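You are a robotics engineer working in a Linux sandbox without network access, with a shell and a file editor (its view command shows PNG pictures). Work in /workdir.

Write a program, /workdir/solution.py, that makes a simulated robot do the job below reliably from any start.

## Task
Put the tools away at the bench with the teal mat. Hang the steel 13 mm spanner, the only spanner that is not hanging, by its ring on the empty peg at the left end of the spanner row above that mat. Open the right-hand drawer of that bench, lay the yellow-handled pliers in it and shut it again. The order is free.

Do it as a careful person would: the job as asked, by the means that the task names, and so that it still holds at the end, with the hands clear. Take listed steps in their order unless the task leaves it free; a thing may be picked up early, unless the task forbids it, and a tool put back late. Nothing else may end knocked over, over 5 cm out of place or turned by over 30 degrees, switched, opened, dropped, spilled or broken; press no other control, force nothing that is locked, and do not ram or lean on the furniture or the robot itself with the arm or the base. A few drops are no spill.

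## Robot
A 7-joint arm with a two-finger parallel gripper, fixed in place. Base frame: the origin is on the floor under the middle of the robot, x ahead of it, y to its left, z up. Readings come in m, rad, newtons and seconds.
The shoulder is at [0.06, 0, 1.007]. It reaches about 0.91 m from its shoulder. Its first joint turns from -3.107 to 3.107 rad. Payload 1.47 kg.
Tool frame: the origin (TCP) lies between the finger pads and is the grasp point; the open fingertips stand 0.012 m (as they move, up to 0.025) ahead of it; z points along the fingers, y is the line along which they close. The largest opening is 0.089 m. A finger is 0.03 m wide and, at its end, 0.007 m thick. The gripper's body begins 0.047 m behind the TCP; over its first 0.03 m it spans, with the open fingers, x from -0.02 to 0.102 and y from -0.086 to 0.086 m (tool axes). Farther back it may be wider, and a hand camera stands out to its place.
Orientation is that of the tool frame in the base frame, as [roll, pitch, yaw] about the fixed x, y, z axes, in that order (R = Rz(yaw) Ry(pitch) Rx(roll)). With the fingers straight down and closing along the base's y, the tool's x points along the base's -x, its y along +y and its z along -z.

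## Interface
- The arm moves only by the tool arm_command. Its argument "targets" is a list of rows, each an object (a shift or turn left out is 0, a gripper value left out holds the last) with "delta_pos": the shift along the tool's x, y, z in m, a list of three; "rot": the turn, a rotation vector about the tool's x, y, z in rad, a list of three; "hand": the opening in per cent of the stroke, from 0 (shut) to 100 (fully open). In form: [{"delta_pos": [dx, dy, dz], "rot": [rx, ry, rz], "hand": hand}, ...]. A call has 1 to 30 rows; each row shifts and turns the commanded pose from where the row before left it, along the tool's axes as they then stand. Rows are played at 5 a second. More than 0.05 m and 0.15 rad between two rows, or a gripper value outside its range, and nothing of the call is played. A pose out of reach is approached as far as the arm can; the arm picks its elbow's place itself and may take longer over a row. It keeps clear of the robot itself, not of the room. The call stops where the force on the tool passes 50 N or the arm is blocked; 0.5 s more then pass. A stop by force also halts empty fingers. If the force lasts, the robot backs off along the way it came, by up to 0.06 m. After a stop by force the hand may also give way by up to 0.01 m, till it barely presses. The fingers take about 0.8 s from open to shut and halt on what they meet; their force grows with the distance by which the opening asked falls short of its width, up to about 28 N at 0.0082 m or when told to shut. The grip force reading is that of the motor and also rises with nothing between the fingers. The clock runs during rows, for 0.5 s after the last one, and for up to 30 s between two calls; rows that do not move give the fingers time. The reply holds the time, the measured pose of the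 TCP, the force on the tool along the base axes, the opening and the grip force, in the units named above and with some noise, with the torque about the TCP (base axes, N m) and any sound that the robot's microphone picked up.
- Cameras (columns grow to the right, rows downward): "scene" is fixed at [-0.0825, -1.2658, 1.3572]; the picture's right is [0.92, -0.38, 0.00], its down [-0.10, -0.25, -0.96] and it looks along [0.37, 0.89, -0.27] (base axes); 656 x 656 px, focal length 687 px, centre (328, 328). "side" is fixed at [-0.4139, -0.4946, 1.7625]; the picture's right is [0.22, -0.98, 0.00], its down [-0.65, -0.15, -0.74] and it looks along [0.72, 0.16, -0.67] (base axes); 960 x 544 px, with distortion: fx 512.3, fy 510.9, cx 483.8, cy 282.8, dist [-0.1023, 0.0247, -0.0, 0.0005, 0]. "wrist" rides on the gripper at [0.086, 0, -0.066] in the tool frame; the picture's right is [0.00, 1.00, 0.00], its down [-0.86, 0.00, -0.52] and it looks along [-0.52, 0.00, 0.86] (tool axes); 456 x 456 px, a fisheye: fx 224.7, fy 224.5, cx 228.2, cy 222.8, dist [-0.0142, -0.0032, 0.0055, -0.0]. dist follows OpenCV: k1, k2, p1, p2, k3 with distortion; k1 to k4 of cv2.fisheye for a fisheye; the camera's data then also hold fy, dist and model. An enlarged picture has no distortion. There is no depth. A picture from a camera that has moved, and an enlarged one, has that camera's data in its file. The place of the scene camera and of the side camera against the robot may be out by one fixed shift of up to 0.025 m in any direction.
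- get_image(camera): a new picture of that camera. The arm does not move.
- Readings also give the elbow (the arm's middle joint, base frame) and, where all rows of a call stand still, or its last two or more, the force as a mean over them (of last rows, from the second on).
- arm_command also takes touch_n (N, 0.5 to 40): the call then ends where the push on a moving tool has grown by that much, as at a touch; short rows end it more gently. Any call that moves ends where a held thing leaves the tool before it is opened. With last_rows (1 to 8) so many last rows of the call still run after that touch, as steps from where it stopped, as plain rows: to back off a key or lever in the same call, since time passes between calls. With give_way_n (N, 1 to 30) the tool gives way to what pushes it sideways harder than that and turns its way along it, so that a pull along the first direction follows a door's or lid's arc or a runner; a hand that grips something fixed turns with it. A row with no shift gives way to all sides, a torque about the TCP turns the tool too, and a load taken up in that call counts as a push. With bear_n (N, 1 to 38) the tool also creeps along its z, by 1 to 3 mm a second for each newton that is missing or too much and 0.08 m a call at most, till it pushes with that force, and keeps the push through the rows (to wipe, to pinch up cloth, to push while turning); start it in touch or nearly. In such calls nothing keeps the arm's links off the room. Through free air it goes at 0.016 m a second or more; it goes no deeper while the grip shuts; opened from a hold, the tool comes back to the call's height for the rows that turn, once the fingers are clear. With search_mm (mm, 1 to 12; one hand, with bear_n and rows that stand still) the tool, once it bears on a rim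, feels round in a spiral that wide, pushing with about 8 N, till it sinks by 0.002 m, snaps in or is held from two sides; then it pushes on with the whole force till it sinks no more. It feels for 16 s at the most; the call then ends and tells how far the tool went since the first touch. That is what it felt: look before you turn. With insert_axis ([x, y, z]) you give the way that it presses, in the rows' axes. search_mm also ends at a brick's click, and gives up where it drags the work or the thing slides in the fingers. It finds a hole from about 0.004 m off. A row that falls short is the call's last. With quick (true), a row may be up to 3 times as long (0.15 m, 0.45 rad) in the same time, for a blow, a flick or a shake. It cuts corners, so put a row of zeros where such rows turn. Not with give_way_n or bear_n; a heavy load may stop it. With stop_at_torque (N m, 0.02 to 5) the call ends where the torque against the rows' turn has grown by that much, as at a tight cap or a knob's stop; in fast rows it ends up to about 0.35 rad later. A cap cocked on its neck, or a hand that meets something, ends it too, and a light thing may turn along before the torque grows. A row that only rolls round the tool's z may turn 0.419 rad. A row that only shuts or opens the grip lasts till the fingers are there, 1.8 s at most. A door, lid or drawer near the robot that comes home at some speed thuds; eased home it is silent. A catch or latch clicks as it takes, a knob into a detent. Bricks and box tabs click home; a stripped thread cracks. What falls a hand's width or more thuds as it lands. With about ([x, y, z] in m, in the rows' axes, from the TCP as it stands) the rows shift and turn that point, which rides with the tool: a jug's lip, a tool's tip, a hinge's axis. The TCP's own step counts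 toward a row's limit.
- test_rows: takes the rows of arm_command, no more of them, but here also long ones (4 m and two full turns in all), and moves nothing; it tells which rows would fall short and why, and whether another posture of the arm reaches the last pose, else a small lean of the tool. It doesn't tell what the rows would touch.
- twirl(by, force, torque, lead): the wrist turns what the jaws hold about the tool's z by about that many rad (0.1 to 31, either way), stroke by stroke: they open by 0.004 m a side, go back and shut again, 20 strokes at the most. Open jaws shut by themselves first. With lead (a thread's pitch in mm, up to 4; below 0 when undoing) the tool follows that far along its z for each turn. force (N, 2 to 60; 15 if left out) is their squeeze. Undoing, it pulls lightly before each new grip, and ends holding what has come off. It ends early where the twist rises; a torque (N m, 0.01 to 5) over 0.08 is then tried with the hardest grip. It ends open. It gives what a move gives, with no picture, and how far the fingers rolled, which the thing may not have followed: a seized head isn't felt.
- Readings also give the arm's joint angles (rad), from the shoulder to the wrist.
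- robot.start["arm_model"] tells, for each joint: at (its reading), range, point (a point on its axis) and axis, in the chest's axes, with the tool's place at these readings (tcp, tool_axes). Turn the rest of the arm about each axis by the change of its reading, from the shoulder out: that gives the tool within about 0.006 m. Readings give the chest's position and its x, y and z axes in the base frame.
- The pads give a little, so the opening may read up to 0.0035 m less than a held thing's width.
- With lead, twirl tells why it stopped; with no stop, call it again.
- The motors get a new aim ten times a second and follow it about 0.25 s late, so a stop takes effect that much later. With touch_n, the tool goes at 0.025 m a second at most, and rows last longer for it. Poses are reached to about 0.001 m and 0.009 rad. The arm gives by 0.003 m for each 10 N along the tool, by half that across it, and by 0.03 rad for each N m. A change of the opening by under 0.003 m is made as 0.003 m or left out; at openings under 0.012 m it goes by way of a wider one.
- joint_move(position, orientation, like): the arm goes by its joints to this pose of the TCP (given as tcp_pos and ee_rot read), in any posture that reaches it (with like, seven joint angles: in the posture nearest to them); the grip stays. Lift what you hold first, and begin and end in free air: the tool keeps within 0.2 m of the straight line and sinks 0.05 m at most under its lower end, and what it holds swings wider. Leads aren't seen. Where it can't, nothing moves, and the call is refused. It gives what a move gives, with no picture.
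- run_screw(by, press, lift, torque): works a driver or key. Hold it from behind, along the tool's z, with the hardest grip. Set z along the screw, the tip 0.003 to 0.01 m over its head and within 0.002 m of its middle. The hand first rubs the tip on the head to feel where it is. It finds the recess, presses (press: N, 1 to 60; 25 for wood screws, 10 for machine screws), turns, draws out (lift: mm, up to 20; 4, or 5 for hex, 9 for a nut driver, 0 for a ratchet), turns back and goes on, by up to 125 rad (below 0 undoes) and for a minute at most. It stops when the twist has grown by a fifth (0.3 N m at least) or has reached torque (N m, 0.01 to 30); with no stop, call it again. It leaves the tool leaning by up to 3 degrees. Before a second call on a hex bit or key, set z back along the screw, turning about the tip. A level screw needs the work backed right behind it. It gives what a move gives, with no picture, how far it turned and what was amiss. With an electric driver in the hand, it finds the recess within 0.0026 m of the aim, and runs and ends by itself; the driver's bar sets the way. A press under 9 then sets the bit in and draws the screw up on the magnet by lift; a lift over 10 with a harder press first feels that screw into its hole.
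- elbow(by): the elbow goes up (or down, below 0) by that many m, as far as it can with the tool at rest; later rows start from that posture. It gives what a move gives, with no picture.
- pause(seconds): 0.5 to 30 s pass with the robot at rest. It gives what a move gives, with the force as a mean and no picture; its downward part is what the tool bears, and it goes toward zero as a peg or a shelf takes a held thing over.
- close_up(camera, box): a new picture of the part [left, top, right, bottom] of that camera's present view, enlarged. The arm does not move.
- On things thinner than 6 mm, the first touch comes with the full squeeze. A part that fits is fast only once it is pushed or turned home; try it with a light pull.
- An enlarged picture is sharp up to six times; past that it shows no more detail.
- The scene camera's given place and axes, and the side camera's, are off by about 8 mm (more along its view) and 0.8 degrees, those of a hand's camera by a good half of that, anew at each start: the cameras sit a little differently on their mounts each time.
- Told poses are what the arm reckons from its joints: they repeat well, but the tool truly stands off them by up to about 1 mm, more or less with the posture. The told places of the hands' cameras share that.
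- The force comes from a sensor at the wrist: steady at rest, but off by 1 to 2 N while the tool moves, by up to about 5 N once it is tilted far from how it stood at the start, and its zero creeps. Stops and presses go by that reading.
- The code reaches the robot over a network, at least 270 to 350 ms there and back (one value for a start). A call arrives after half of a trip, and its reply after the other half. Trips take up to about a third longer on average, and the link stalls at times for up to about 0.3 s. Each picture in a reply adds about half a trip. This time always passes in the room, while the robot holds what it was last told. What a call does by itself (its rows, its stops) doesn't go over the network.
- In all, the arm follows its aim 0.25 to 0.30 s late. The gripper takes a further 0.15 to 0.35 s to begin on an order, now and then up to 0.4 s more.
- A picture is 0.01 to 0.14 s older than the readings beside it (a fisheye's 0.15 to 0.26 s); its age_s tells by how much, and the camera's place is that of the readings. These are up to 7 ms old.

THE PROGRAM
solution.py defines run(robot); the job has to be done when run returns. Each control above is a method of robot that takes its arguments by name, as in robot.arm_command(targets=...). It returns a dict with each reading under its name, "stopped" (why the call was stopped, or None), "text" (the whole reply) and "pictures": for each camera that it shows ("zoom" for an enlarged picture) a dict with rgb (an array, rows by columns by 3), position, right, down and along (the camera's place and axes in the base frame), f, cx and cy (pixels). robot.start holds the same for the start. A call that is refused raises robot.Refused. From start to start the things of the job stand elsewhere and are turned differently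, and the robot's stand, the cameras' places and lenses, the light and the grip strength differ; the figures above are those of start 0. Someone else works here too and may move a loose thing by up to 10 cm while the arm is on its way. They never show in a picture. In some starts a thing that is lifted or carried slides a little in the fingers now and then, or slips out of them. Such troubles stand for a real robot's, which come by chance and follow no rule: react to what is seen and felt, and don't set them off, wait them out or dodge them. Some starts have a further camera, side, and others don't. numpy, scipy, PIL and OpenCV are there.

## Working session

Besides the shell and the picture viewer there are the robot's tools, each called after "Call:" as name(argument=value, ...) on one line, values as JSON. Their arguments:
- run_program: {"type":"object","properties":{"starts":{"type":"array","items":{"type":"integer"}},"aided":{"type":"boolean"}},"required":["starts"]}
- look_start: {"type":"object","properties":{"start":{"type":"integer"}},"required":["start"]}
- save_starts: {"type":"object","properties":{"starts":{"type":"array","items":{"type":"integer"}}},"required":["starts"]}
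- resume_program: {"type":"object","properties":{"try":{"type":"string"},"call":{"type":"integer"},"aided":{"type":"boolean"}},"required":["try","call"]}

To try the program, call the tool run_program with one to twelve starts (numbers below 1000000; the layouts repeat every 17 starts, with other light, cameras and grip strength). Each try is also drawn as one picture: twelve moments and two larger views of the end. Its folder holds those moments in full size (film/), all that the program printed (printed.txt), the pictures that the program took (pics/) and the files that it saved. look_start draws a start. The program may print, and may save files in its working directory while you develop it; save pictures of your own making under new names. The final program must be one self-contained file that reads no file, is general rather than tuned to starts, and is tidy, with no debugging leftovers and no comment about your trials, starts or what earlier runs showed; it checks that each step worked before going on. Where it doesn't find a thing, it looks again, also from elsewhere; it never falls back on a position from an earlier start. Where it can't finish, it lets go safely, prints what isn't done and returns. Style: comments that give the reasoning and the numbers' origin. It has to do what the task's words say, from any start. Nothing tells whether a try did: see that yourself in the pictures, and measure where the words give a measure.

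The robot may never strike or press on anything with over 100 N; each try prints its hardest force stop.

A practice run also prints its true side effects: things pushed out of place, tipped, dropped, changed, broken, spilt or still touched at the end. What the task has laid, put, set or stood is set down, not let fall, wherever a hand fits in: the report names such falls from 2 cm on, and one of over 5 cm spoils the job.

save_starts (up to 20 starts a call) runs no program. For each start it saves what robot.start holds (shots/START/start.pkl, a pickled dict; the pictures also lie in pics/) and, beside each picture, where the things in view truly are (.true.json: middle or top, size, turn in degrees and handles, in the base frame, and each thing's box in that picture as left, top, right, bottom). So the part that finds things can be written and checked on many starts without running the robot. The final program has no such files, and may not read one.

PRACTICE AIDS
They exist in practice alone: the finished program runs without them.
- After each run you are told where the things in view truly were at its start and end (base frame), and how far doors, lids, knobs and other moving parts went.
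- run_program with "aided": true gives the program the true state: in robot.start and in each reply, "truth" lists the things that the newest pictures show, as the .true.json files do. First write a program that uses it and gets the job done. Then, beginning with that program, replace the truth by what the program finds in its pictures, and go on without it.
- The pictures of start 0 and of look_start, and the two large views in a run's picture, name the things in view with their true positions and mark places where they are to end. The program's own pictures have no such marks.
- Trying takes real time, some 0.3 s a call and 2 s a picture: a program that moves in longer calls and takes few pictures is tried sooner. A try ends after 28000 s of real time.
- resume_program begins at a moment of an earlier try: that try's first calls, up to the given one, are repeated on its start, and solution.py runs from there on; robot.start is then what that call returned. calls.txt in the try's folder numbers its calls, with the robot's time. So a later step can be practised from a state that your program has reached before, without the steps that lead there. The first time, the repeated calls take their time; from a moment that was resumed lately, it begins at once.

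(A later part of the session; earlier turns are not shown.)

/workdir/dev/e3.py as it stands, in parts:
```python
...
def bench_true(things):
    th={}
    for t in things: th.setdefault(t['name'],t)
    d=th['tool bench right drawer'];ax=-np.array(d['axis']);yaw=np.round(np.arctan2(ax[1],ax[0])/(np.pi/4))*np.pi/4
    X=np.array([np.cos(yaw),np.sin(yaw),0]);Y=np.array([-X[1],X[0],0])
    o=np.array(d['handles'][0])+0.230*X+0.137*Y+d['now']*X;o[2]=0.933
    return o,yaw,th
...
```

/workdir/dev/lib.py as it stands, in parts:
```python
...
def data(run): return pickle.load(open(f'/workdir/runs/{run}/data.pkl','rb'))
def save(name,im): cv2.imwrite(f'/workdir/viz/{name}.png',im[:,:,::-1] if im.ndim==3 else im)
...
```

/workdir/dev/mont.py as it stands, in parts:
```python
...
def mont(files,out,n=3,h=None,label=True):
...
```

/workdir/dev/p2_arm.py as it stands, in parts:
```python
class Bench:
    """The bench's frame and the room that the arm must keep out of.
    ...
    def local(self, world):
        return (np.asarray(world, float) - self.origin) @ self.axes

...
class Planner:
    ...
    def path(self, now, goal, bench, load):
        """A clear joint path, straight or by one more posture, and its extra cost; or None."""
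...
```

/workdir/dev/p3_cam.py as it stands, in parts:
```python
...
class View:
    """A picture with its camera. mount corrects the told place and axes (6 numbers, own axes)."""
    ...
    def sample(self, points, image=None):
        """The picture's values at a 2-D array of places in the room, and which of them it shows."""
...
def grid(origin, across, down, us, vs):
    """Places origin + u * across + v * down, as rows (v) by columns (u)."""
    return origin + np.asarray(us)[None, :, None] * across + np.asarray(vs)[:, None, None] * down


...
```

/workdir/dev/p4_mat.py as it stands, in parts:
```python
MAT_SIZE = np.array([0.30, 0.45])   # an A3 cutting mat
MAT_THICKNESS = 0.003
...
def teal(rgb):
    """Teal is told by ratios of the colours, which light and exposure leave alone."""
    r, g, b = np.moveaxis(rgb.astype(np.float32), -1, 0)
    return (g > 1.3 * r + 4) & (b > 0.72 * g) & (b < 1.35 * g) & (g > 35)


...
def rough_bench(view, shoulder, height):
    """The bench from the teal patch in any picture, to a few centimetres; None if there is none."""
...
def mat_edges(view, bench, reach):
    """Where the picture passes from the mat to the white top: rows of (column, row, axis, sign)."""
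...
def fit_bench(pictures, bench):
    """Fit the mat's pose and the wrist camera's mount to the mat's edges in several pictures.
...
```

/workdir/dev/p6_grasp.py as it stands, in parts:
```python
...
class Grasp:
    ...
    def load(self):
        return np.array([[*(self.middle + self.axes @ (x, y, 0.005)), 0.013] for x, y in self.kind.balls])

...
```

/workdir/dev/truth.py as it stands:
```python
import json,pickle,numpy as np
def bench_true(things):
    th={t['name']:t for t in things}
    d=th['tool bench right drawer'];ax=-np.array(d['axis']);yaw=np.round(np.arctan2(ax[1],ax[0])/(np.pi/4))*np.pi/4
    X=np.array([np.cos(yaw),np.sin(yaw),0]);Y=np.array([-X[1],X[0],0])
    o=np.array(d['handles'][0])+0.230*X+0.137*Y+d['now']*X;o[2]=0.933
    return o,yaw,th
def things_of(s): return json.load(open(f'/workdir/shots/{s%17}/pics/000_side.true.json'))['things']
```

```bash
cd /workdir; cat dev/lib.py dev/mont.py dev/logs.sh dev/dry.sh; cat runs/008_start29/log.txt; ls runs/008_start29 runs/008_start29/pics | head -80; cat runs/008_start29/calls.txt | head -30
```

```text
import sys,pickle,time,glob,json,os
sys.path.insert(0,'/workdir/dev')
exec(''.join(open(f'/workdir/dev/{f}.py').read() for f in sorted(os.path.basename(f)[:-3] for f in glob.glob('/workdir/dev/p[0-9]_*.py'))))
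from truth import *
np.set_printoptions(precision=4,suppress=True,linewidth=200)
def data(run): return pickle.load(open(f'/workdir/runs/{run}/data.pkl','rb'))
def save(name,im): cv2.imwrite(f'/workdir/viz/{name}.png',im[:,:,::-1] if im.ndim==3 else im)
def ruler(im,us,vs,step=0.02):
    im=im.copy()
    for u in np.arange(np.ceil(us.min()/step)*step,us.max(),step):
        k=int(np.argmin(abs(us-u)));im[:8,k]=(255,0,0);im[::6,k]=(255,0,0);cv2.putText(im,'%d'%round(u*1000),(k+2,18),0,0.35,(255,0,0))
    for v in np.arange(np.ceil(vs.min()/step)*step,vs.max(),step):
        k=int(np.argmin(abs(vs-v)));im[k,::6]=(255,0,0);cv2.putText(im,'%d'%round(v*1000),(2,k-2),0,0.35,(255,0,0))
    return im
def calib(d):
    P=[d[k] for k in ['v1','v2','v3','v5']];B=rough_bench(View(P[0]),np.array([0.06,0,1]),0.93)
    return fit_bench(P,B)
import sys,cv2,numpy as np
def mont(files,out,n=3,h=None,label=True):
    ims=[]
    for f in files:
        im=cv2.imread(f) if isinstance(f,str) else f
        if h: im=cv2.resize(im,(int(im.shape[1]*h/im.shape[0]),h),interpolation=cv2.INTER_AREA if h<im.shape[0] else cv2.INTER_CUBIC)
        im=im.copy()
        if isinstance(f,str) and label: cv2.putText(im,f.split('/')[-1][:-4],(4,14),0,0.5,(0,255,255),1)
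        ims.append(im)
    H=max(i.shape[0] for i in ims);W=max(i.shape[1] for i in ims)
    o=np.zeros((H*((len(ims)+n-1)//n),W*n,3),np.uint8)
    for k,i in enumerate(ims): o[k//n*H:k//n*H+i.shape[0],k%n*W:k%n*W+i.shape[1]]=i
    cv2.imwrite(out,o)
if __name__=='__main__':
    mont(sys.argv[4:],sys.argv[1],int(sys.argv[2]),int(sys.argv[3]) or None)
for d in /workdir/runs/$1_start*; do echo "== $(basename $d)"; python3 - $d/log.txt <<'P'
import sys,re
out=[]
for l in open(sys.argv[1]):
    l=l.strip()
    l=re.sub(r'(\d\.\d{4})\d+',r'\1',l);l=re.sub(r'\s+',' ',l)
    if l.startswith('match'): p=l.replace('[',' ').replace(']',' ').split();out.append('m%s(%.3f %.3f %.0f|%.2f)'%(p[1][0],*map(float,p[2:6])));continue
    if l.startswith('ring ('): out.append('r'+l[5:l.index(')')+1]+l[l.index(')')+1:][:5]);continue
    if l.startswith('handle ('): out.append('h'+re.sub(r'array|[\[\]() ]','',l[6:]));continue
    if l.startswith('lifted'): l=l[:14]
    if l.startswith('ring moved'): l=l[5:l.index(']')+1]
    if l.startswith('tip'): l=l[:l.index(']')+1]
    if l.startswith(('slid','handle','gripped')) and len(sys.argv)<3 and 0: continue
    if l.startswith('handle'): l=l[:l.index(']')+1]
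    out.append(l)
print('; '.join(out))
P
done
export OMP_NUM_THREADS=1 OPENBLAS_NUM_THREADS=1; cd /workdir/dev; (python3 dry.py "$1" "range(0,9)" > d1.txt 2>&1 & python3 dry.py "$1" "range(9,17)" > d2.txt 2>&1; wait); cat d1.txt d2.txt
tip [0.1624 0.0168 0.3849] [0.1628 0.0172 0.3883]
  match spanner [ -0.0217   0.0867 213.0006   0.8071]
spanner grasp (-0.015, 0, 0) (0, 0)
  match spanner [ -0.0237   0.0876 213.1045   0.7873]
  match spanner [ -0.0231   0.0872 212.9694   0.7193]
touched 0.000940583984450627
gripped 0.012
lifted 0.012 [ 0.01 -0.17 -1.15] [ 1.628  0.548  0.115  1.07  -0.059  1.529  2.716]
  ring (0.8272491, 0.9500000000000002) 0.4135519199175526 [ 0.1668 -0.0836]
ring moved [-0.0014  0.0021  0.0039] [-0.0398 -0.      0.9992]
  ring (0.8015837, 1.0000000000000002) 0.37787299089272075 [ 0.0202 -0.0077]
ring moved [-0.     -0.0008 -0.0002] [-0.0376 -0.      0.9993]
threaded 2 [-1.7  1.  -1.3]
  ring (0.83190554, 1.0000000000000002) 0.38016528238263114 [0.0053 0.0329]
ring moved [-0.0001 -0.0004 -0.0011] [-0.0264  0.      0.9997]
threaded 3 [-2.2  2.4  2. ]
lowered 9.999999999998899e-05
stow spanner: the spanner was not seen on the peg
tip [0.1605 0.0143 0.3904] [0.1633 0.0197 0.3848]
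  match spanner [ -0.0512  -0.1176 128.6388   0.4539]
  match spanner [ -0.0425  -0.127  307.3928   0.3971]
  match spanner [ -0.0288  -0.1506 308.4723   0.4475]
  match spanner [ -0.0076  -0.1412 275.9815   0.3823]
stow spanner: no spanner could be seen
tip [0.1608 0.0139 0.3914] [0.1628 0.0181 0.388 ]
  match spanner [ -0.0496  -0.1195 128.4095   0.4547]
  match spanner [ -0.0477  -0.1194 127.4673   0.4271]
  match spanner [ -0.0264  -0.1503 308.1211   0.4524]
  match spanner [  0.0539   0.1867 180.0996   0.3924]
stow spanner: no spanner could be seen
tip [0.1608 0.0136 0.3916] [0.1632 0.0184 0.388 ]
  match spanner [ -0.0495  -0.1194 128.4644   0.4535]
  match spanner [ -0.0472  -0.1196 127.4631   0.4266]
  match spanner [ -0.0269  -0.1495 308.2039   0.4488]
  match spanner [  0.0539   0.1858 180.1502   0.3942]
stow spanner: no spanner could be seen
  handle (0.80251527, array([-0.232, -0.173, -0.121]))
handle 0.0109 [-0.97  1.74  1.89] [ 0.      0.0004 -0.0001]
slid [-2.5  4.8  2.3]
  match pliers [ -0.0236  -0.1315 291.6104   0.827 ]
pliers grasp (-0.024, -0.021, 17) (0, 0)
  match pliers [ -0.0272  -0.1319 291.5097   0.8091]
  match pliers [ -0.0265  -0.1328 290.8583   0.6493]
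touched 0.0016405839844505499
gripped 0.0099
lifted 0.0099 [ 0.02  0.09 -0.99] [ 0.754  0.504  0.864  1.312 -0.379  1.494  0.906]
laid [-0.3421 -0.153  -0.12  ] 0.0013405839844504719 [-0.5 -0.4  1.1] 0.0099
  match pliers [-0.32   -0.1332  1.3907  0.7087]
handle 0.0109 [-1.12  1.14  1.29] [-0.0001  0.0002 -0.0003]
slid [-3.7  2.2  1.3]
home 12 0.0003999923870119765 [-3.8 -0.4  1.6]
  handle (0.77514994, array([-0.2346, -0.174 , -0.12  ]))
Not done: hanging the spanner, since no spanner could be seen.
runs/008_start29:
calls.txt
data.pkl
film
film.png
log.txt
pics
printed.txt
solution.py

runs/008_start29/pics:
000_scene.json
000_scene.png
000_side.json
000_side.png
000_wrist.json
000_wrist.png
005_wrist.json
005_wrist.png
009_wrist.json
009_wrist.png
011_wrist.json
011_wrist.png
014_wrist.json
014_wrist.png
019_wrist.json
019_wrist.png
021_wrist.json
021_wrist.png
024_wrist.json
024_wrist.png
025_zoom.json
025_zoom.png
027_wrist.json
027_wrist.png
028_zoom.json
028_zoom.png
030_wrist.json
030_wrist.png
032_zoom.json
032_zoom.png
038_wrist.json
038_wrist.png
044_wrist.json
044_wrist.png
048_wrist.json
048_wrist.png
062_wrist.json
062_wrist.png
063_zoom.json
063_zoom.png
065_wrist.json
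065_wrist.png
066_zoom.json
066_zoom.png
074_wrist.json
074_wrist.png
075_zoom.json
075_zoom.png
088_wrist.json
088_wrist.png
090_wrist.json
090_wrist.png
095_wrist.json
095_wrist.png
097_wrist.json
097_wrist.png
100_wrist.json
100_wrist.png
102_wrist.json
102_wrist.png
104_wrist.json
104_wrist.png
105_zoom.json
105_zoom.png
108_wrist.json
108_wrist.png
109_zoom.json
109_zoom.png
111_wrist.json
1 1.2 s pause
2 3.6 s joint_move
3 5.7 s joint_move
4 6.0 s get_image
5 8.5 s joint_move
6 10.9 s joint_move
7 11.2 s get_image
8 14.5 s joint_move
9 14.8 s get_image
10 17.3 s joint_move
11 17.6 s get_image
12 19.3 s pause
13 21.5 s joint_move
14 23.6 s joint_move
15 24.0 s get_image
16 26.2 s arm_command
17 26.6 s get_image
18 28.8 s joint_move
19 29.1 s get_image
20 29.6 s close_up
21 31.2 s arm_command
22 31.5 s get_image
23 31.9 s close_up
24 33.5 s arm_command
25 33.9 s get_image
26 34.3 s close_up
27 36.3 s arm_command
28 38.7 s arm_command
29 40.9 s joint_move
30 42.8 s joint_move
```

```bash
cd /workdir; python3 dev/mont.py viz/m.png 4 400 $(ls runs/008_start29/pics/*wrist.png | head -8); ls runs/008_start29/pics/*wrist.png | head -8
```

```text
runs/008_start29/pics/000_wrist.png
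runs/008_start29/pics/005_wrist.png
runs/008_start29/pics/009_wrist.png
runs/008_start29/pics/011_wrist.png
runs/008_start29/pics/014_wrist.png
runs/008_start29/pics/019_wrist.png
runs/008_start29/pics/021_wrist.png
runs/008_start29/pics/024_wrist.png
```

View /workdir/viz/m.png

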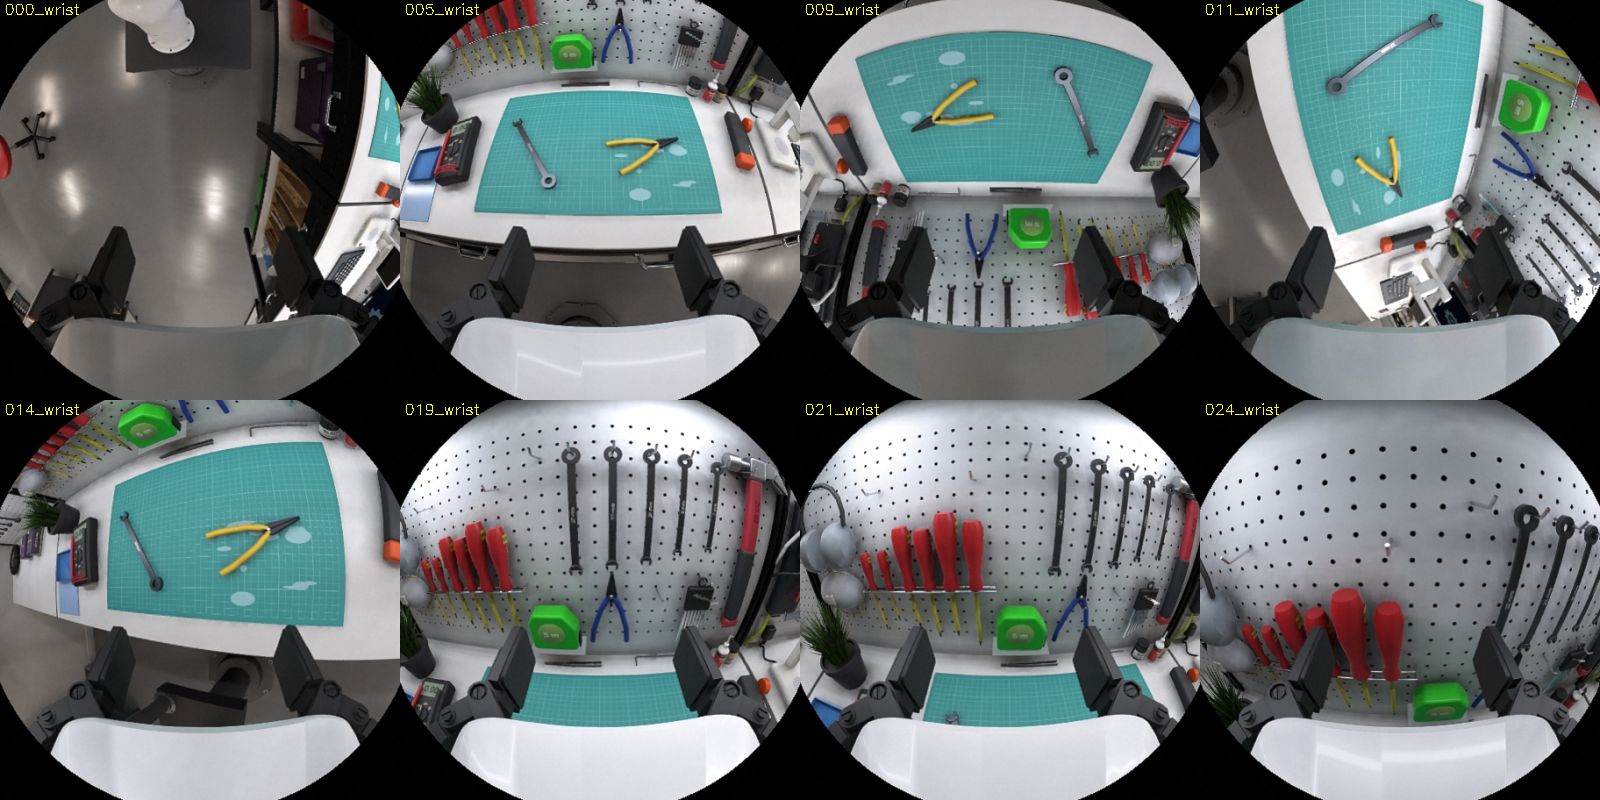

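```bash
cd /workdir; cat dev/truth.py; cat > dev/t18.py <<'E'
from lib import *
d=data('008_start29')
print(d['bench'])
E
cd dev; python3 t18.py; ls ../shots/12 ../shots/12/pics; python3 - <<'E'
import json
for s in (0,12):
  for c in ('scene','side'):
    try: t=json.load(open(f'/workdir/shots/{s}/pics/000_{c}.true.json'))
    except Exception as e: print(e); continue
    print(s,c,json.dumps(t)[:2500])
    break
E
```

```text
import json,pickle,numpy as np
def bench_true(things):
    th={t['name']:t for t in things}
    d=th['tool bench right drawer'];ax=-np.array(d['axis']);yaw=np.round(np.arctan2(ax[1],ax[0])/(np.pi/4))*np.pi/4
    X=np.array([np.cos(yaw),np.sin(yaw),0]);Y=np.array([-X[1],X[0],0])
    o=np.array(d['handles'][0])+0.230*X+0.137*Y+d['now']*X;o[2]=0.933
    return o,yaw,th
def things_of(s): return json.load(open(f'/workdir/shots/{s%17}/pics/000_side.true.json'))['things']
(array([0.0713, 0.6642, 0.9315]), np.float64(1.5769660156571668), array([-0.0023,  0.0036,  0.0043,  0.0049, -0.0022, -0.0016]))
../shots/12:
pics
start.pkl

../shots/12/pics:
000_scene.json
000_scene.png
000_scene.true.json
000_side.json
000_side.png
000_side.true.json
000_wrist.json
000_wrist.png
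000_wrist.true.json
0 scene {"time_s": 0.0, "things": [{"name": "spanner", "centre": [0.566, -0.267, 0.937], "size": [0.195, 0.025, 0.008], "yaw": -50.0, "tilt": 0, "foot_top_z": [0.933, 0.941], "box": [388, 361, 494, 384]}, {"name": "first spanner peg", "top": [0.798, -0.304, 1.31], "size": [0.006, 0.04], "yaw": -90.0}, {"name": "tool bench right drawer", "centre": [0.536, -0.48, 0.803], "handles": [[0.382, -0.497, 0.811]], "moves": "slides", "axis": [-1.0, 0.0, 0.0], "now": 0.0, "shut_open": [0.0, 0.306], "box": [363, 431, 509, 609]}, {"name": "pliers", "centre": [0.561, -0.51, 0.938], "size": [0.141, 0.075, 0.013], "yaw": -77.0, "tilt": 0, "foot_top_z": [0.931, 0.945], "box": [473, 400, 566, 441]}, {"name": "battery pack", "centre": [0.698, -0.228, 1.47], "size": [0.078, 0.116, 0.055], "yaw": 180.0, "tilt": 180, "foot_top_z": [1.443, 1.498], "box": [472, 40, 527, 78]}, {"name": "battery pack", "centre": [0.715, -0.084, 1.47], "size": [0.078, 0.116, 0.055], "yaw": 180.0, "tilt": 180, "foot_top_z": [1.443, 1.498], "box": [438, 50, 476, 82]}]}
12 scene {"time_s": 0.0, "things": [{"name": "spanner", "centre": [-0.015, 0.639, 0.937], "size": [0.195, 0.025, 0.008], "yaw": -57.0, "tilt": 0, "foot_top_z": [0.933, 0.941], "box": [413, 361, 480, 390]}, {"name": "first spanner peg", "top": [0.054, 0.848, 1.31], "size": [0.006, 0.04], "yaw": 0.0}, {"name": "tool bench right drawer", "centre": [0.23, 0.586, 0.803], "handles": [[0.247, 0.432, 0.811]], "moves": "slides", "axis": [0.0, -1.0, 0.0], "now": 0.0, "shut_open": [0.0, 0.306], "box": [363, 425, 409, 599]}, {"name": "pliers", "centre": [0.204, 0.639, 0.938], "size": [0.141, 0.075, 0.013], "yaw": 22.0, "tilt": 0, "foot_top_z": [0.931, 0.945], "box": [441, 404, 511, 448]}]}
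```

```bash
cd /workdir/dev; cat >> lib.py <<'E'
def pic(run,name):
    p=json.load(open(f'/workdir/runs/{run}/pics/{name}.json'));p['rgb']=cv2.imread(f'/workdir/runs/{run}/pics/{name}.png')[:,:,::-1].copy();return p
def survey_pics(run):
    fs=sorted(glob.glob(f'/workdir/runs/{run}/pics/*_wrist.png'))[1:5]
    return [pic(run,os.path.basename(f)[:-4]) for f in fs]
E
cat ../runs/008_start29/pics/005_wrist.json; cat > t18.py <<'E'
from lib import *
from mont import mont
run='008_start29'
d=data(run);o,yaw,mount=d['bench'];B=Bench(o,yaw)
ims=[]
for p in survey_pics(run):
    v=View(p,mount)
    xs=np.arange(-0.25,0.25,0.001);ys=np.arange(0.35,-0.35,-0.001)
    im,_=v.sample(grid(B.origin,B.left,B.ahead,ys,xs[::-1]))
    im=im.copy();cv2.rectangle(im,(125,100),(575,400),(255,0,0),1)
    ims.append(im[:,:,::-1])
mont(ims,'/workdir/viz/m.png',2)
E
python3 t18.py
```

```text
{"position": [0.1219, 0.4312, 1.2276], "right": [0.9999, 0.0132, -0.0], "down": [0.0122, -0.9283, -0.3716], "along": [-0.005, 0.3716, -0.9284], "f": 224.7, "cx": 228.2, "cy": 222.8, "fy": 224.5, "dist": [-0.0142, -0.0032, 0.0055, -0.0], "model": "fisheye", "age_s": 0.213}
```

View /workdir/viz/m.png

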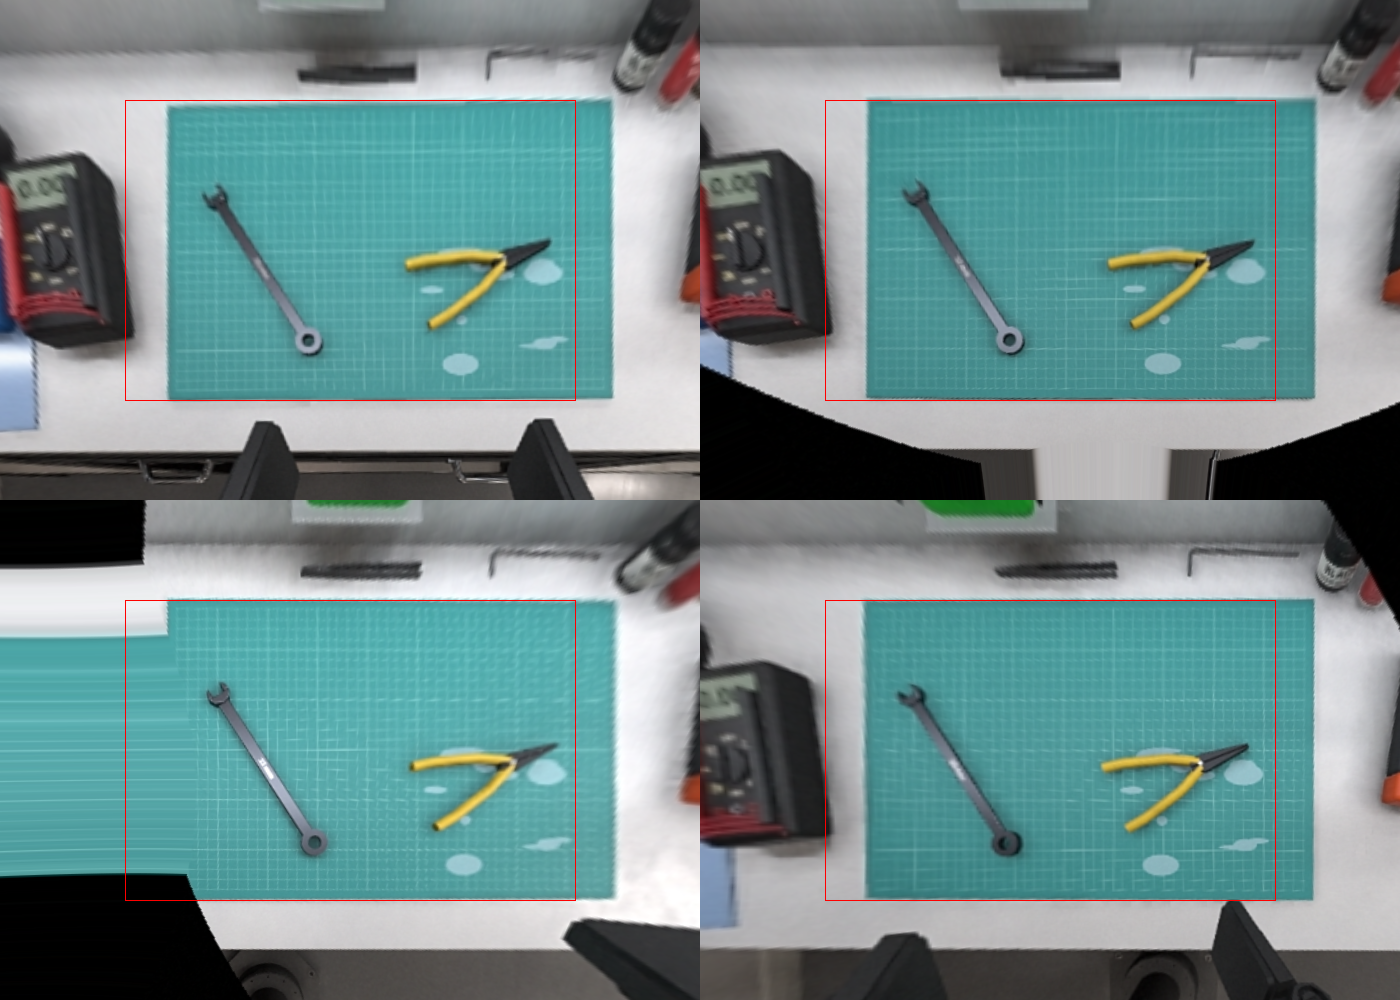

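```bash
cd /workdir/dev; cat > t18.py <<'E'
from lib import *
from mont import mont
run='008_start29'
sh=np.array([0.06,0,1.0])
for n in ('000_wrist','000_side','000_scene','005_wrist','009_wrist','011_wrist','014_wrist'):
    v=View(pic(run,n));b=rough_bench(v,sh,0.93)
    print(n,None if b is None else (b.origin,b.yaw))
v=View(pic(run,'005_wrist'))
cell=0.004;span=np.arange(-1.2,1.2,cell)
places=grid(np.array([0,0,0.93]),np.array([1.,0,0]),np.array([0,1.,0]),span,span)
c,s=v.sample(places);m=teal(c)&s
c=c.copy();c2=c.copy();c2[m]=(255,0,0)
save('m',cv2.resize(np.hstack([c[350:550,220:420],c2[350:550,220:420]]),None,fx=3,fy=3))
E
python3 t18.py
```

```text
000_wrist None
000_side (array([0.1177, 0.6984, 0.93  ]), np.float64(1.5829874209781927))
000_scene (array([0.1022, 0.66  , 0.93  ]), np.float64(1.5723053032263918))
005_wrist (array([0.1139, 0.6677, 0.93  ]), np.float64(1.5844810333183574))
009_wrist (array([0.1079, 0.6617, 0.93  ]), np.float64(1.577567596025354))
011_wrist (array([0.1165, 0.6696, 0.93  ]), np.float64(1.5825318963235964))
014_wrist (array([0.1131, 0.6676, 0.93  ]), np.float64(-4.700683326183746))
```

View /workdir/viz/m.png

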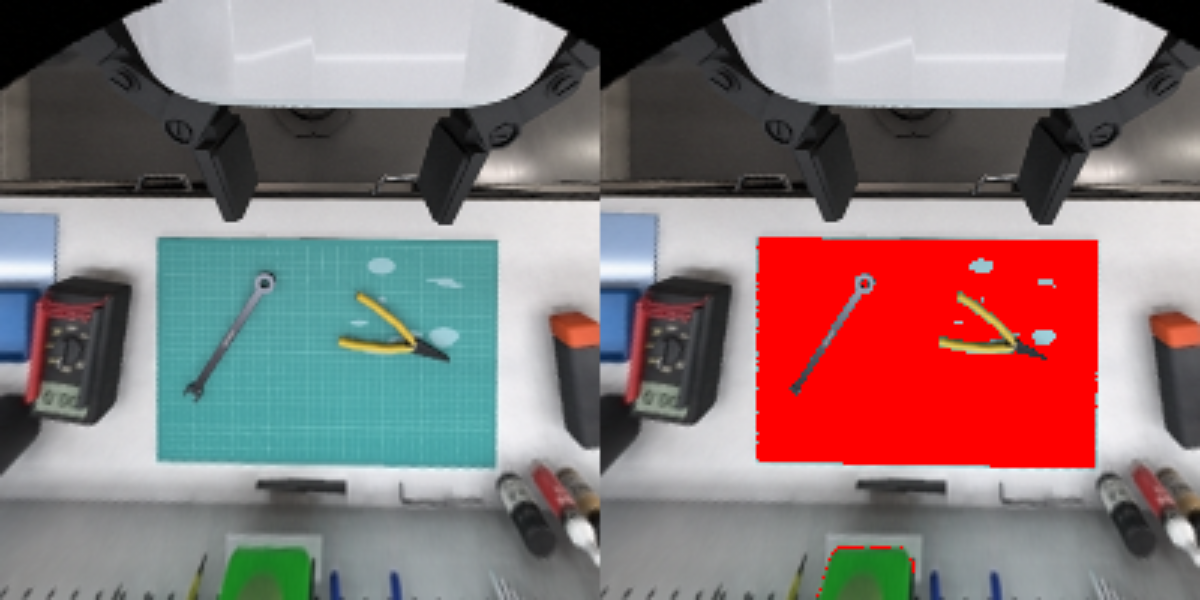

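```bash
cd /workdir/dev; cat > t18.py <<'E'
from lib import *
from mont import mont
sh=np.array([0.06,0,1.0])
for run in sorted(os.listdir('../runs'))[7:]:
    try: P=survey_pics(run)
    except Exception as e: print(run,e);continue
    b=rough_bench(View(P[0]),sh,0.93)
    if b is None: print(run,'none');continue
    out=[]
    for p in P:
        e=mat_edges(View(p),b,0.03)
        out.append([int(((e[:,2]==a)&(e[:,3]==s)).sum()) for a in (0,1) for s in (-1,1)])
    v=View(P[0]);c,_=v.sample(grid(b.origin,b.left,b.ahead,np.array([0.2,0.245]),np.linspace(-0.15,-0.1,5)))
    print(run,out,np.median(c,axis=0).tolist())
E
python3 t18.py
```

```text
006_start0 [[25, 25, 25, 25], [23, 25, 24, 25], [24, 25, 24, 22], [25, 25, 25, 25]] [[66.0, 135.0, 141.0], [187.0, 193.0, 203.0]]
007_start18 [[25, 25, 25, 25], [24, 25, 25, 25], [24, 25, 25, 21], [24, 25, 25, 25]] [[66.0, 140.0, 147.0], [191.0, 201.0, 212.0]]
007_start19 [[25, 25, 24, 25], [22, 25, 17, 24], [25, 25, 0, 22], [24, 25, 24, 25]] [[70.0, 151.0, 160.0], [202.0, 211.0, 223.0]]
007_start20 [[25, 25, 25, 25], [25, 25, 25, 25], [23, 25, 25, 0], [25, 25, 25, 25]] [[62.0, 133.0, 136.0], [180.0, 194.0, 199.0]]
007_start22 [[25, 25, 25, 25], [23, 25, 25, 25], [24, 25, 25, 22], [25, 25, 25, 25]] [[84.0, 167.0, 177.0], [226.0, 235.0, 251.0]]
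007_start25 [[25, 25, 25, 25], [25, 25, 25, 25], [23, 23, 25, 21], [25, 25, 25, 25]] [[58.0, 121.0, 128.0], [164.0, 175.0, 185.0]]
007_start26 [[25, 25, 25, 23], [24, 25, 25, 22], [24, 25, 25, 23], [25, 25, 25, 23]] [[83.0, 154.0, 161.0], [224.0, 229.0, 231.0]]
008_start21 [[25, 25, 25, 25], [23, 25, 25, 25], [24, 25, 25, 22], [25, 25, 25, 25]] [[63.0, 134.0, 137.0], [184.0, 195.0, 200.0]]
008_start22 [[25, 25, 25, 25], [23, 25, 25, 25], [24, 25, 25, 22], [25, 25, 25, 25]] [[72.0, 145.0, 153.0], [192.0, 201.0, 214.0]]
008_start25 [[25, 25, 25, 25], [25, 25, 25, 25], [23, 23, 25, 21], [25, 25, 25, 25]] [[64.0, 133.0, 140.0], [180.0, 192.0, 203.0]]
008_start26 [[25, 25, 25, 23], [23, 25, 25, 23], [24, 25, 25, 23], [25, 25, 25, 23]] [[84.0, 155.0, 157.0], [226.0, 232.0, 234.0]]
008_start27 [[25, 25, 25, 25], [25, 25, 25, 25], [24, 25, 24, 23], [25, 25, 25, 25]] [[69.0, 144.0, 148.0], [198.0, 206.0, 212.0]]
008_start29 [[25, 25, 25, 25], [24, 25, 25, 25], [23, 25, 25, 0], [25, 25, 25, 25]] [[76.0, 149.0, 150.0], [209.0, 208.0, 212.0]]
```

```bash
cd /workdir/dev; cat > t18.py <<'E'
from lib import *
import lib
sh=np.array([0.06,0,1.0])
P=survey_pics('008_start29')
b=rough_bench(View(P[0]),sh,0.93)
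ls=least_squares
def spy(f,x,**k):
    r=ls(f,x,**k);print(x,'\n ->',r.x,r.cost,r.nfev,r.status,[len(e) for e in k['args'][0]],np.median(abs(r.fun)));return r
lib.least_squares=spy
r=fit_bench(P,b);print(r[0].origin,r[1])
E
python3 t18.py; diff <(sed -n '/^def fit_bench/,/^# The tools/p' ../runs/008_start29/solution.py) <(sed -n '/^def fit_bench/,$p' p4_mat.py); cat ../runs/008_start29/pics/000_wrist.json;  sed -n '/def survey/,/def facing/p' ../runs/008_start29/solution.py
```

```text
[0.1139 0.6677 0.93   1.5845 0.3    0.45   0.     0.     0.     0.     0.     0.    ] 
 -> [ 0.1108  0.6644  0.9315  1.5715  0.2894  0.4332 -0.0028 -0.0005  0.0144  0.0046 -0.0023  0.0051] 175.82783013798516 16 2 [100, 99, 73, 100] 0.5259905439422332
[ 0.1108  0.6644  0.9315  1.5715  0.2894  0.4332 -0.0028 -0.0005  0.0144  0.0046 -0.0023  0.0051] 
 -> [ 0.0833  0.6644  0.9313  1.5731  0.2949  0.45   -0.0023  0.0016  0.0092  0.0048 -0.0037  0.0023] 67.86303093869918 18 2 [43, 50, 45, 49] 0.5645758657424338
[ 0.0833  0.6644  0.9313  1.5731  0.2949  0.45   -0.0023  0.0016  0.0092  0.0048 -0.0037  0.0023] 
 -> [ 0.0713  0.6642  0.9315  1.577   0.2997  0.45   -0.0023  0.0036  0.0043  0.0049 -0.0022 -0.0016] 37.429886474777646 21 3 [31, 46, 44, 47] 0.44733450600647584
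[0.0713 0.6642 0.9315] [-0.0023  0.0036  0.0043  0.0049 -0.0022 -0.0016]
31,33d30
< 
< 
< # The tools' outlines, measured in close-ups from above. x runs from the middle towards the
{"position": [0.2287, 0.0819, 1.296], "right": [-0.0037, 1.0, -0.0044], "down": [0.8547, 0.0055, 0.5189], "along": [0.5189, -0.0018, -0.8548], "f": 224.7, "cx": 228.2, "cy": 222.8, "fy": 224.5, "dist": [-0.0142, -0.0032, 0.0055, -0.0], "model": "fisheye", "age_s": 0.221}    def survey(self):
        """Find the bench by its mat, then measure it and the wrist camera's mount."""
        shoulder = self.arm.kin.shoulder
        guesses = (rough_bench(view, shoulder, USUAL_BENCH_HEIGHT) for view in self.first_views())
        self.bench = self.bench or next(filter(None, guesses), None)
        if not self.bench:
            raise Trouble("no teal mat was seen")
        # The first look stands back, since a fixed camera may have put the mat 0.1 m wrong.
        view = self.look_at((0, 0, 0), (0.9, 0, -1), 0.4, [(1, 0, 0), (-1, 0, 0)])
        self.bench = rough_bench(view, shoulder, self.bench.origin[2]) or self.bench
        views = [view] + [self.look_at((0, 0, 0), direction, 0.33, sides) for direction, sides in (
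            ((0.7, 0, -1), [(-1, 0, 0)]), ((0.45, -0.5, -1), [(0, 1, 0), (0, -1, 0)]),
            ((0.35, 0.45, -1), [(1, 0, 0)]))]
        fit = fit_bench([view.picture for view in views], self.bench)
        if not fit:
            raise Trouble("the mat's edges could not be measured")
        self.bench, self.mount = fit
        self.data["bench"] = self.bench.origin, self.bench.yaw, self.mount  #D

    def facing_board(self, lens):
```

```bash
cd /workdir/dev; for r in ../runs/008*; do python3 -c "
import json,sys
p=json.load(open('$r/pics/000_wrist.json'));print(p['f'],p['fy'],p['cx'],p['cy'],p['dist'])"; done; cat > t18.py <<'E'
from lib import *
import lib
sh=np.array([0.06,0,1.0])
ls=least_squares
for run in sorted(os.listdir('../runs'))[7:]:
    P=survey_pics(run)
    b=rough_bench(View(P[0]),sh,0.93)
    R=[]
    def spy(f,x,**k):
        r=ls(f,x,**k);R.append(r);return r
    lib.least_squares=spy
    r=fit_bench(P,b)
    o,yaw,_=bench_true(things_of(int(run.split('start')[1])))
    print(run,[ '%.0f'%r.cost for r in R],R[0].x[4:6],R[-1].x[:3]-o,'%.4f'%((R[-1].x[3]-yaw+np.pi)%(2*np.pi)-np.pi),R[-1].x[4:])
E
python3 t18.py
```

```text
224.7 224.5 228.2 222.8 [-0.0142, -0.0032, 0.0055, -0.0]
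224.7 224.5 228.2 222.8 [-0.0142, -0.0032, 0.0055, -0.0]
224.7 224.5 228.2 222.8 [-0.0142, -0.0032, 0.0055, -0.0]
224.7 224.5 228.2 222.8 [-0.0142, -0.0032, 0.0055, -0.0]
224.7 224.5 228.2 222.8 [-0.0142, -0.0032, 0.0055, -0.0]
224.7 224.5 228.2 222.8 [-0.0142, -0.0032, 0.0055, -0.0]
006_start0 ['102', '107', '102'] [0.2986 0.4481] [ 0.0007 -0.0001 -0.0011] 0.0034 [ 0.2985  0.448   0.0015 -0.0017  0.0077  0.0055 -0.0012  0.0008]
007_start18 ['93', '90', '86'] [0.2999 0.4494] [ 0.0012 -0.0001  0.0004] -0.0032 [ 0.3     0.4495  0.003   0.0041 -0.0088 -0.0034 -0.006   0.0131]
007_start19 ['121', '170', '172'] [0.3001 0.4496] [ 0.0008  0.0009 -0.0007] -0.0021 [0.3005 0.4499 0.004  0.0025 0.0151 0.0007 0.0068 0.0071]
007_start20 ['80', '77', '75'] [0.2997 0.4494] [ 0.0015 -0.0013  0.0002] -0.0008 [ 0.2997  0.4494  0.0013  0.0008 -0.0005  0.0006 -0.007   0.003 ]
007_start22 ['78', '75', '67'] [0.2981 0.4473] [-0.0005  0.0007 -0.0007] 0.0019 [ 0.2985  0.4479  0.0034  0.0049  0.003   0.0114  0.001  -0.001 ]
007_start25 ['117', '110', '104'] [0.2995 0.4497] [-0.0004 -0.0013 -0.0009] -0.0024 [ 0.2996  0.4498 -0.0051  0.0018 -0.0088  0.0007 -0.0015  0.0137]
007_start26 ['145', '150', '146'] [0.2994 0.4497] [ 0.001  -0.0009 -0.0006] -0.0005 [ 0.2994  0.4498 -0.0023 -0.0002  0.0098  0.0112  0.0112 -0.0017]
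008_start21 ['78', '72', '70'] [0.2996 0.4492] [ 0.0016  0.0007 -0.0006] 0.0024 [ 0.2997  0.4493  0.0035  0.0026  0.0045 -0.0021  0.0099 -0.0057]
008_start22 ['75', '70', '68'] [0.2995 0.4495] [-0.0004  0.0004 -0.0003] 0.0022 [ 0.2996  0.4496  0.0039  0.0053  0.0011  0.0107 -0.0002 -0.0014]
008_start25 ['137', '128', '120'] [0.2994 0.449 ] [-0.     -0.0012 -0.0012] 0.0007 [ 0.2994  0.449  -0.0041  0.0001 -0.0086 -0.0026 -0.0027  0.0113]
008_start26 ['116', '110', '107'] [0.2995 0.4497] [ 0.0008 -0.0006  0.0002] -0.0021 [ 0.2996  0.4497 -0.0025 -0.0004  0.0099  0.0113  0.0103  0.0008]
008_start27 ['120', '79', '79'] [0.2997 0.4498] [ 0.0005 -0.0006 -0.0002] 0.0041 [ 0.2998  0.4499 -0.0004 -0.0044  0.0066 -0.004  -0.0038 -0.0063]
008_start29 ['176', '68', '37'] [0.2894 0.4332] [-0.0387  0.0022 -0.0015] 0.0062 [ 0.2997  0.45   -0.0023  0.0036  0.0043  0.0049 -0.0022 -0.0016]
```

```bash
cd /workdir/dev; cat > t19.py <<'E'
from lib import *
import lib
sh=np.array([0.06,0,1.0])
def fit(P,b,extra):
    n=4
    state=np.concatenate([b.origin,[b.yaw],np.zeros(6),np.zeros(n)])
    def view(p,s):
        v=View(p,s[4:10]);v.focal=v.focal*(1+s[10]);v.dist=v.dist+np.array([s[11],0,0,0]);return v
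    def misses(s,edges,raw=False):
        g=Bench(s[:3],s[3]);out=[]
        for p,e in zip(P,edges):
            v=view(p,s);axis,sign=e[:,2].astype(int),e[:,3]
            lens,rays=g.local(v.position),v.rays(e[:,:2])@g.axes
            level=np.where(lens[axis]*sign>MAT_SIZE[axis]/2,-MAT_THICKNESS-s[13],0.)
            pts=lens+rays*((level-lens[2])/rays[:,2])[:,None]
            out.append((pts[np.arange(len(e)),axis]*sign-MAT_SIZE[axis]/2-s[12])/0.0006)
        if raw: return out
        return np.concatenate(out+[s[4:7]/0.01,s[7:10]/0.01,s[10:]/np.where(extra,[0.05,0.05,0.002,0.003],1e-7)])
    for reach in (0.03,0.012,0.009):
        bb=Bench(state[:3],state[3])
        edges=[mat_edges(view(p,state),bb,reach) for p in P]
        f=least_squares(misses,state,args=(edges,),loss='soft_l1',x_scale=0.01);state=f.x
    return f,edges,misses(state,edges,True)
if __name__=='__main__':
  for run in sorted(os.listdir('../runs'))[7:]:
    P=survey_pics(run)
    b=rough_bench(View(P[0]),sh,0.93)
    o,yaw,_=bench_true(things_of(int(run.split('start')[1])))
    for extra in ([0,0,0,0],[1,0,1,1],[1,1,1,1]):
        f,e,r=fit(P,b,np.array(extra)>0)
        print(run[4:],'%4.0f'%f.cost,f.x[:3]-o,'%.4f'%((f.x[3]-yaw+np.pi)%(2*np.pi)-np.pi),f.x[4:])
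    print('    ',[[round(float(np.median(rr[(ee[:,2]==a)&(ee[:,3]==s)]))*0.6,1) if ((ee[:,2]==a)&(ee[:,3]==s)).any() else None for a in (0,1) for s in (-1,1)] for ee,rr in zip(e,r)])
E
python3 t19.py
```

```text
start0  106 [ 0.0007 -0.0001 -0.0012] 0.0040 [ 0.0014 -0.0014  0.0063  0.0048 -0.0008  0.0005 -0.     -0.     -0.     -0.    ]
start0   90 [ 0.0005 -0.     -0.0005] 0.0027 [ 0.0016 -0.0016  0.0098  0.0046 -0.0015  0.0013 -0.0069  0.     -0.0009 -0.0002]
start0   90 [ 0.0005 -0.     -0.0006] 0.0030 [ 0.0015 -0.0016  0.0097  0.0048 -0.0012  0.0011 -0.0069  0.0009 -0.0008 -0.0004]
     [[0.0, -0.5, 0.1, -0.2], [0.1, 0.9, -0.2, 0.3], [-0.2, -0.2, -0.4, -0.5], [0.2, 0.2, 0.1, 0.3]]
start18   89 [ 0.0013 -0.0001  0.0004] -0.0030 [ 0.003   0.0041 -0.0092 -0.0036 -0.0058  0.0129 -0.     -0.      0.     -0.    ]
start18   74 [ 0.0012 -0.0002  0.0006] -0.0032 [ 0.0032  0.0039 -0.0082 -0.0055 -0.0063  0.013  -0.0055 -0.      0.0007 -0.0011]
start18   73 [ 0.0012 -0.0003  0.0007] -0.0036 [ 0.0032  0.0038 -0.0078 -0.0058 -0.0065  0.0134 -0.0056 -0.0015  0.0006 -0.0009]
     [[-0.1, 0.2, -0.0, 0.1], [0.6, 0.3, 0.2, 0.0], [-0.1, 0.1, -0.1, 0.1], [-0.2, -0.8, -0.1, -0.3]]
start19  175 [ 0.0009  0.0008 -0.0006] -0.0016 [ 0.004   0.0024  0.0151  0.0007  0.007   0.0066 -0.     -0.      0.     -0.    ]
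start19  148 [ 0.0009  0.0008 -0.0009] -0.0022 [ 0.004   0.0025  0.0142 -0.0011  0.0071  0.0072 -0.0026 -0.      0.0014 -0.0028]
start19  120 [ 0.001   0.0009 -0.0009] -0.0030 [ 0.0036  0.0014  0.0153 -0.0032  0.0075  0.0081 -0.0009 -0.0062  0.001  -0.0027]
     [[-0.2, 0.4, 0.1, -0.1], [1.5, 0.2, 0.1, -0.1], [-0.3, 0.1, -0.3, 0.1], [-0.3, -1.1, -0.1, 0.1]]
start20   76 [ 0.0015 -0.0013  0.0001] -0.0009 [ 0.0014  0.0009 -0.0008  0.0006 -0.0072  0.003  -0.      0.     -0.     -0.    ]
start20   60 [ 0.0014 -0.0015  0.001 ] -0.0014 [ 0.0012  0.0006  0.0023 -0.0011 -0.0069  0.0035 -0.0089  0.     -0.0002  0.001 ]
start20   59 [ 0.0014 -0.0016  0.001 ] -0.0013 [ 0.0012  0.0007  0.0021 -0.001  -0.0068  0.0034 -0.0089  0.0007 -0.0002  0.001 ]
     [[-0.1, -0.0, -0.0, 0.2], [0.5, 0.1, 0.3, 0.0], [-0.2, 0.2, -0.2, None], [0.0, -0.4, -0.1, -0.3]]
start22   73 [-0.0004  0.0007 -0.0008] 0.0020 [ 0.0035  0.0055  0.0015  0.0116  0.0009 -0.0011 -0.      0.     -0.     -0.    ]
start22   50 [-0.0004  0.0005 -0.0003] 0.0021 [ 0.0036  0.0045  0.0042  0.0088  0.0007 -0.0011 -0.0072  0.     -0.0003 -0.0008]
start22   47 [-0.0005  0.0005 -0.0003] 0.0022 [ 0.0036  0.0046  0.004   0.009   0.0009 -0.0012 -0.0073  0.0013 -0.0002 -0.0009]
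     [[-0.1, -0.3, -0.0, -0.1], [0.2, 0.0, -0.1, 0.1], [0.0, 0.3, 0.1, -0.1], [-0.1, -0.0, -0.0, -0.1]]
start25  104 [-0.0004 -0.0013 -0.001 ] -0.0021 [-0.0052  0.0017 -0.0091  0.0002 -0.0012  0.0135 -0.     -0.     -0.     -0.    ]
start25   83 [-0.0006 -0.0014 -0.0005] -0.0028 [-0.0047  0.0018 -0.0059  0.0002 -0.0022  0.0138 -0.0065  0.     -0.0004 -0.002 ]
start25   81 [-0.0006 -0.0014 -0.0005] -0.0025 [-0.0048  0.0018 -0.0061  0.0003 -0.0019  0.0136 -0.0066  0.0009 -0.0004 -0.0021]
     [[-0.1, 0.2, 0.8, -0.1], [0.3, -0.5, -0.7, 0.3], [-0.1, 0.3, -0.0, -0.0], [-0.2, -0.2, 0.0, -0.1]]
start26  151 [ 0.001  -0.0009 -0.0007] -0.0003 [-0.0023 -0.0001  0.0096  0.0112  0.0114 -0.0017 -0.      0.     -0.     -0.    ]
start26  108 [ 0.001  -0.0012  0.0003] -0.0004 [-0.0022 -0.0018  0.0145  0.0072  0.0114 -0.0018 -0.0112  0.     -0.001   0.0001]
start26   88 [ 0.0009 -0.0011  0.0001] 0.0005 [-0.0023 -0.0014  0.013   0.0077  0.012  -0.0025 -0.012   0.0053 -0.0005 -0.0006]
     [[-0.0, 0.2, -0.2, 0.7], [0.0, 0.0, 0.7, 0.1], [0.1, -0.3, -0.0, 0.0], [-0.3, -0.1, -0.1, -0.7]]
start21   71 [ 0.0017  0.0007 -0.0006] 0.0023 [ 0.0035  0.0028  0.004  -0.0019  0.0099 -0.0055 -0.      0.     -0.     -0.    ]
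start21   57 [0.0014 0.0008 0.0001] 0.0019 [ 0.0037  0.0025  0.007  -0.0034  0.0097 -0.0053 -0.0079  0.     -0.0003  0.0001]
start21   54 [ 0.0015  0.0008 -0.0001] 0.0028 [ 0.0036  0.0025  0.0069 -0.003   0.0103 -0.006  -0.0083  0.0024 -0.0003 -0.0004]
     [[-0.1, -0.1, -0.2, 0.2], [0.7, 0.2, 0.3, -0.0], [-0.1, 0.0, -0.1, -0.2], [-0.1, -0.0, -0.0, -0.0]]
start22   67 [-0.0004  0.0004 -0.0003] 0.0021 [ 0.0039  0.0055  0.0008  0.0108 -0.0002 -0.0013 -0.     -0.     -0.     -0.    ]
start22   62 [-0.0004  0.0003  0.0001] 0.0019 [ 0.0039  0.0048  0.0026  0.0095 -0.0003 -0.0012 -0.0039 -0.     -0.0004  0.0002]
start22   59 [-0.0004  0.0003  0.0001] 0.0018 [ 0.0039  0.0047  0.0029  0.0091 -0.0004 -0.001  -0.0037 -0.0019 -0.0004  0.0003]
     [[-0.2, 0.0, 0.1, -0.1], [0.5, 0.0, -0.1, 0.1], [-0.2, 0.5, -0.1, -0.0], [0.1, -0.3, -0.0, -0.0]]
start25  120 [-0.     -0.0012 -0.0012] 0.0007 [-0.004   0.0003 -0.0092 -0.0026 -0.0027  0.0113 -0.     -0.     -0.      0.    ]
start25  106 [-0.0002 -0.0013 -0.0003] -0.0007 [-0.004  -0.0001 -0.0056 -0.0036 -0.0032  0.0122 -0.0076 -0.     -0.0008  0.0015]
start25  103 [-0.0002 -0.0013 -0.0001] -0.0017 [-0.0039 -0.0001 -0.0053 -0.0038 -0.004   0.013  -0.0075 -0.0022 -0.0009  0.0019]
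     [[-0.2, -0.3, -0.2, -0.1], [0.6, 0.6, 0.1, 0.2], [0.2, 0.8, 0.2, 0.1], [-0.3, -0.5, -0.3, -0.4]]
start26  109 [ 0.0008 -0.0006  0.0002] -0.0021 [-0.0026 -0.0003  0.0096  0.0115  0.0104  0.0008 -0.      0.     -0.     -0.    ]
start26   83 [ 0.0008 -0.0009  0.0011] -0.0026 [-0.0025 -0.0017  0.0138  0.008   0.0102  0.0011 -0.01    0.     -0.0008  0.0008]
start26   83 [ 0.0008 -0.0009  0.0011] -0.0024 [-0.0025 -0.0015  0.0135  0.0082  0.0102  0.0009 -0.0101  0.0009 -0.0007  0.0007]
     [[-0.1, 0.2, -0.1, 0.4], [0.4, -0.1, 0.6, 0.3], [-0.3, -0.2, -0.3, -0.5], [-0.1, -0.1, 0.1, -0.2]]
start27   79 [ 0.0005 -0.0006 -0.0002] 0.0041 [-0.0004 -0.0043  0.0065 -0.0039 -0.0038 -0.0063 -0.     -0.     -0.     -0.    ]
start27   66 [ 0.0005 -0.0007  0.0005] 0.0037 [-0.0006 -0.005   0.0094 -0.0058 -0.0035 -0.0059 -0.0066 -0.     -0.0006  0.0011]
start27   64 [ 0.0005 -0.0008  0.0005] 0.0036 [-0.0006 -0.0052  0.0097 -0.0061 -0.0037 -0.0058 -0.0064 -0.0015 -0.0007  0.0013]
     [[-0.1, 0.0, 0.2, -0.3], [0.6, -0.1, 0.1, 0.2], [-0.4, 0.3, -0.4, -0.1], [0.1, -0.2, -0.0, 0.2]]
start29  246 [ 0.0001  0.0031 -0.0027] -0.0034 [-0.0022  0.0035  0.0045  0.0063 -0.0046  0.0079 -0.      0.     -0.     -0.    ]
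start29  216 [-0.0004  0.0031 -0.0022] -0.0061 [-0.0033  0.0027  0.01    0.0039 -0.0034  0.0116 -0.0146  0.      0.     -0.0016]
start29  206 [-0.0002  0.0029 -0.0018] -0.0050 [-0.0032  0.0031  0.0081  0.0044 -0.0029  0.0104 -0.014   0.0046  0.0001 -0.001 ]
     [[-0.1, -0.3, -0.7, -1.3], [0.3, -1.5, -0.0, -0.4], [-0.1, 1.3, 0.2, None], [0.5, 0.3, 0.0, 0.7]]
```

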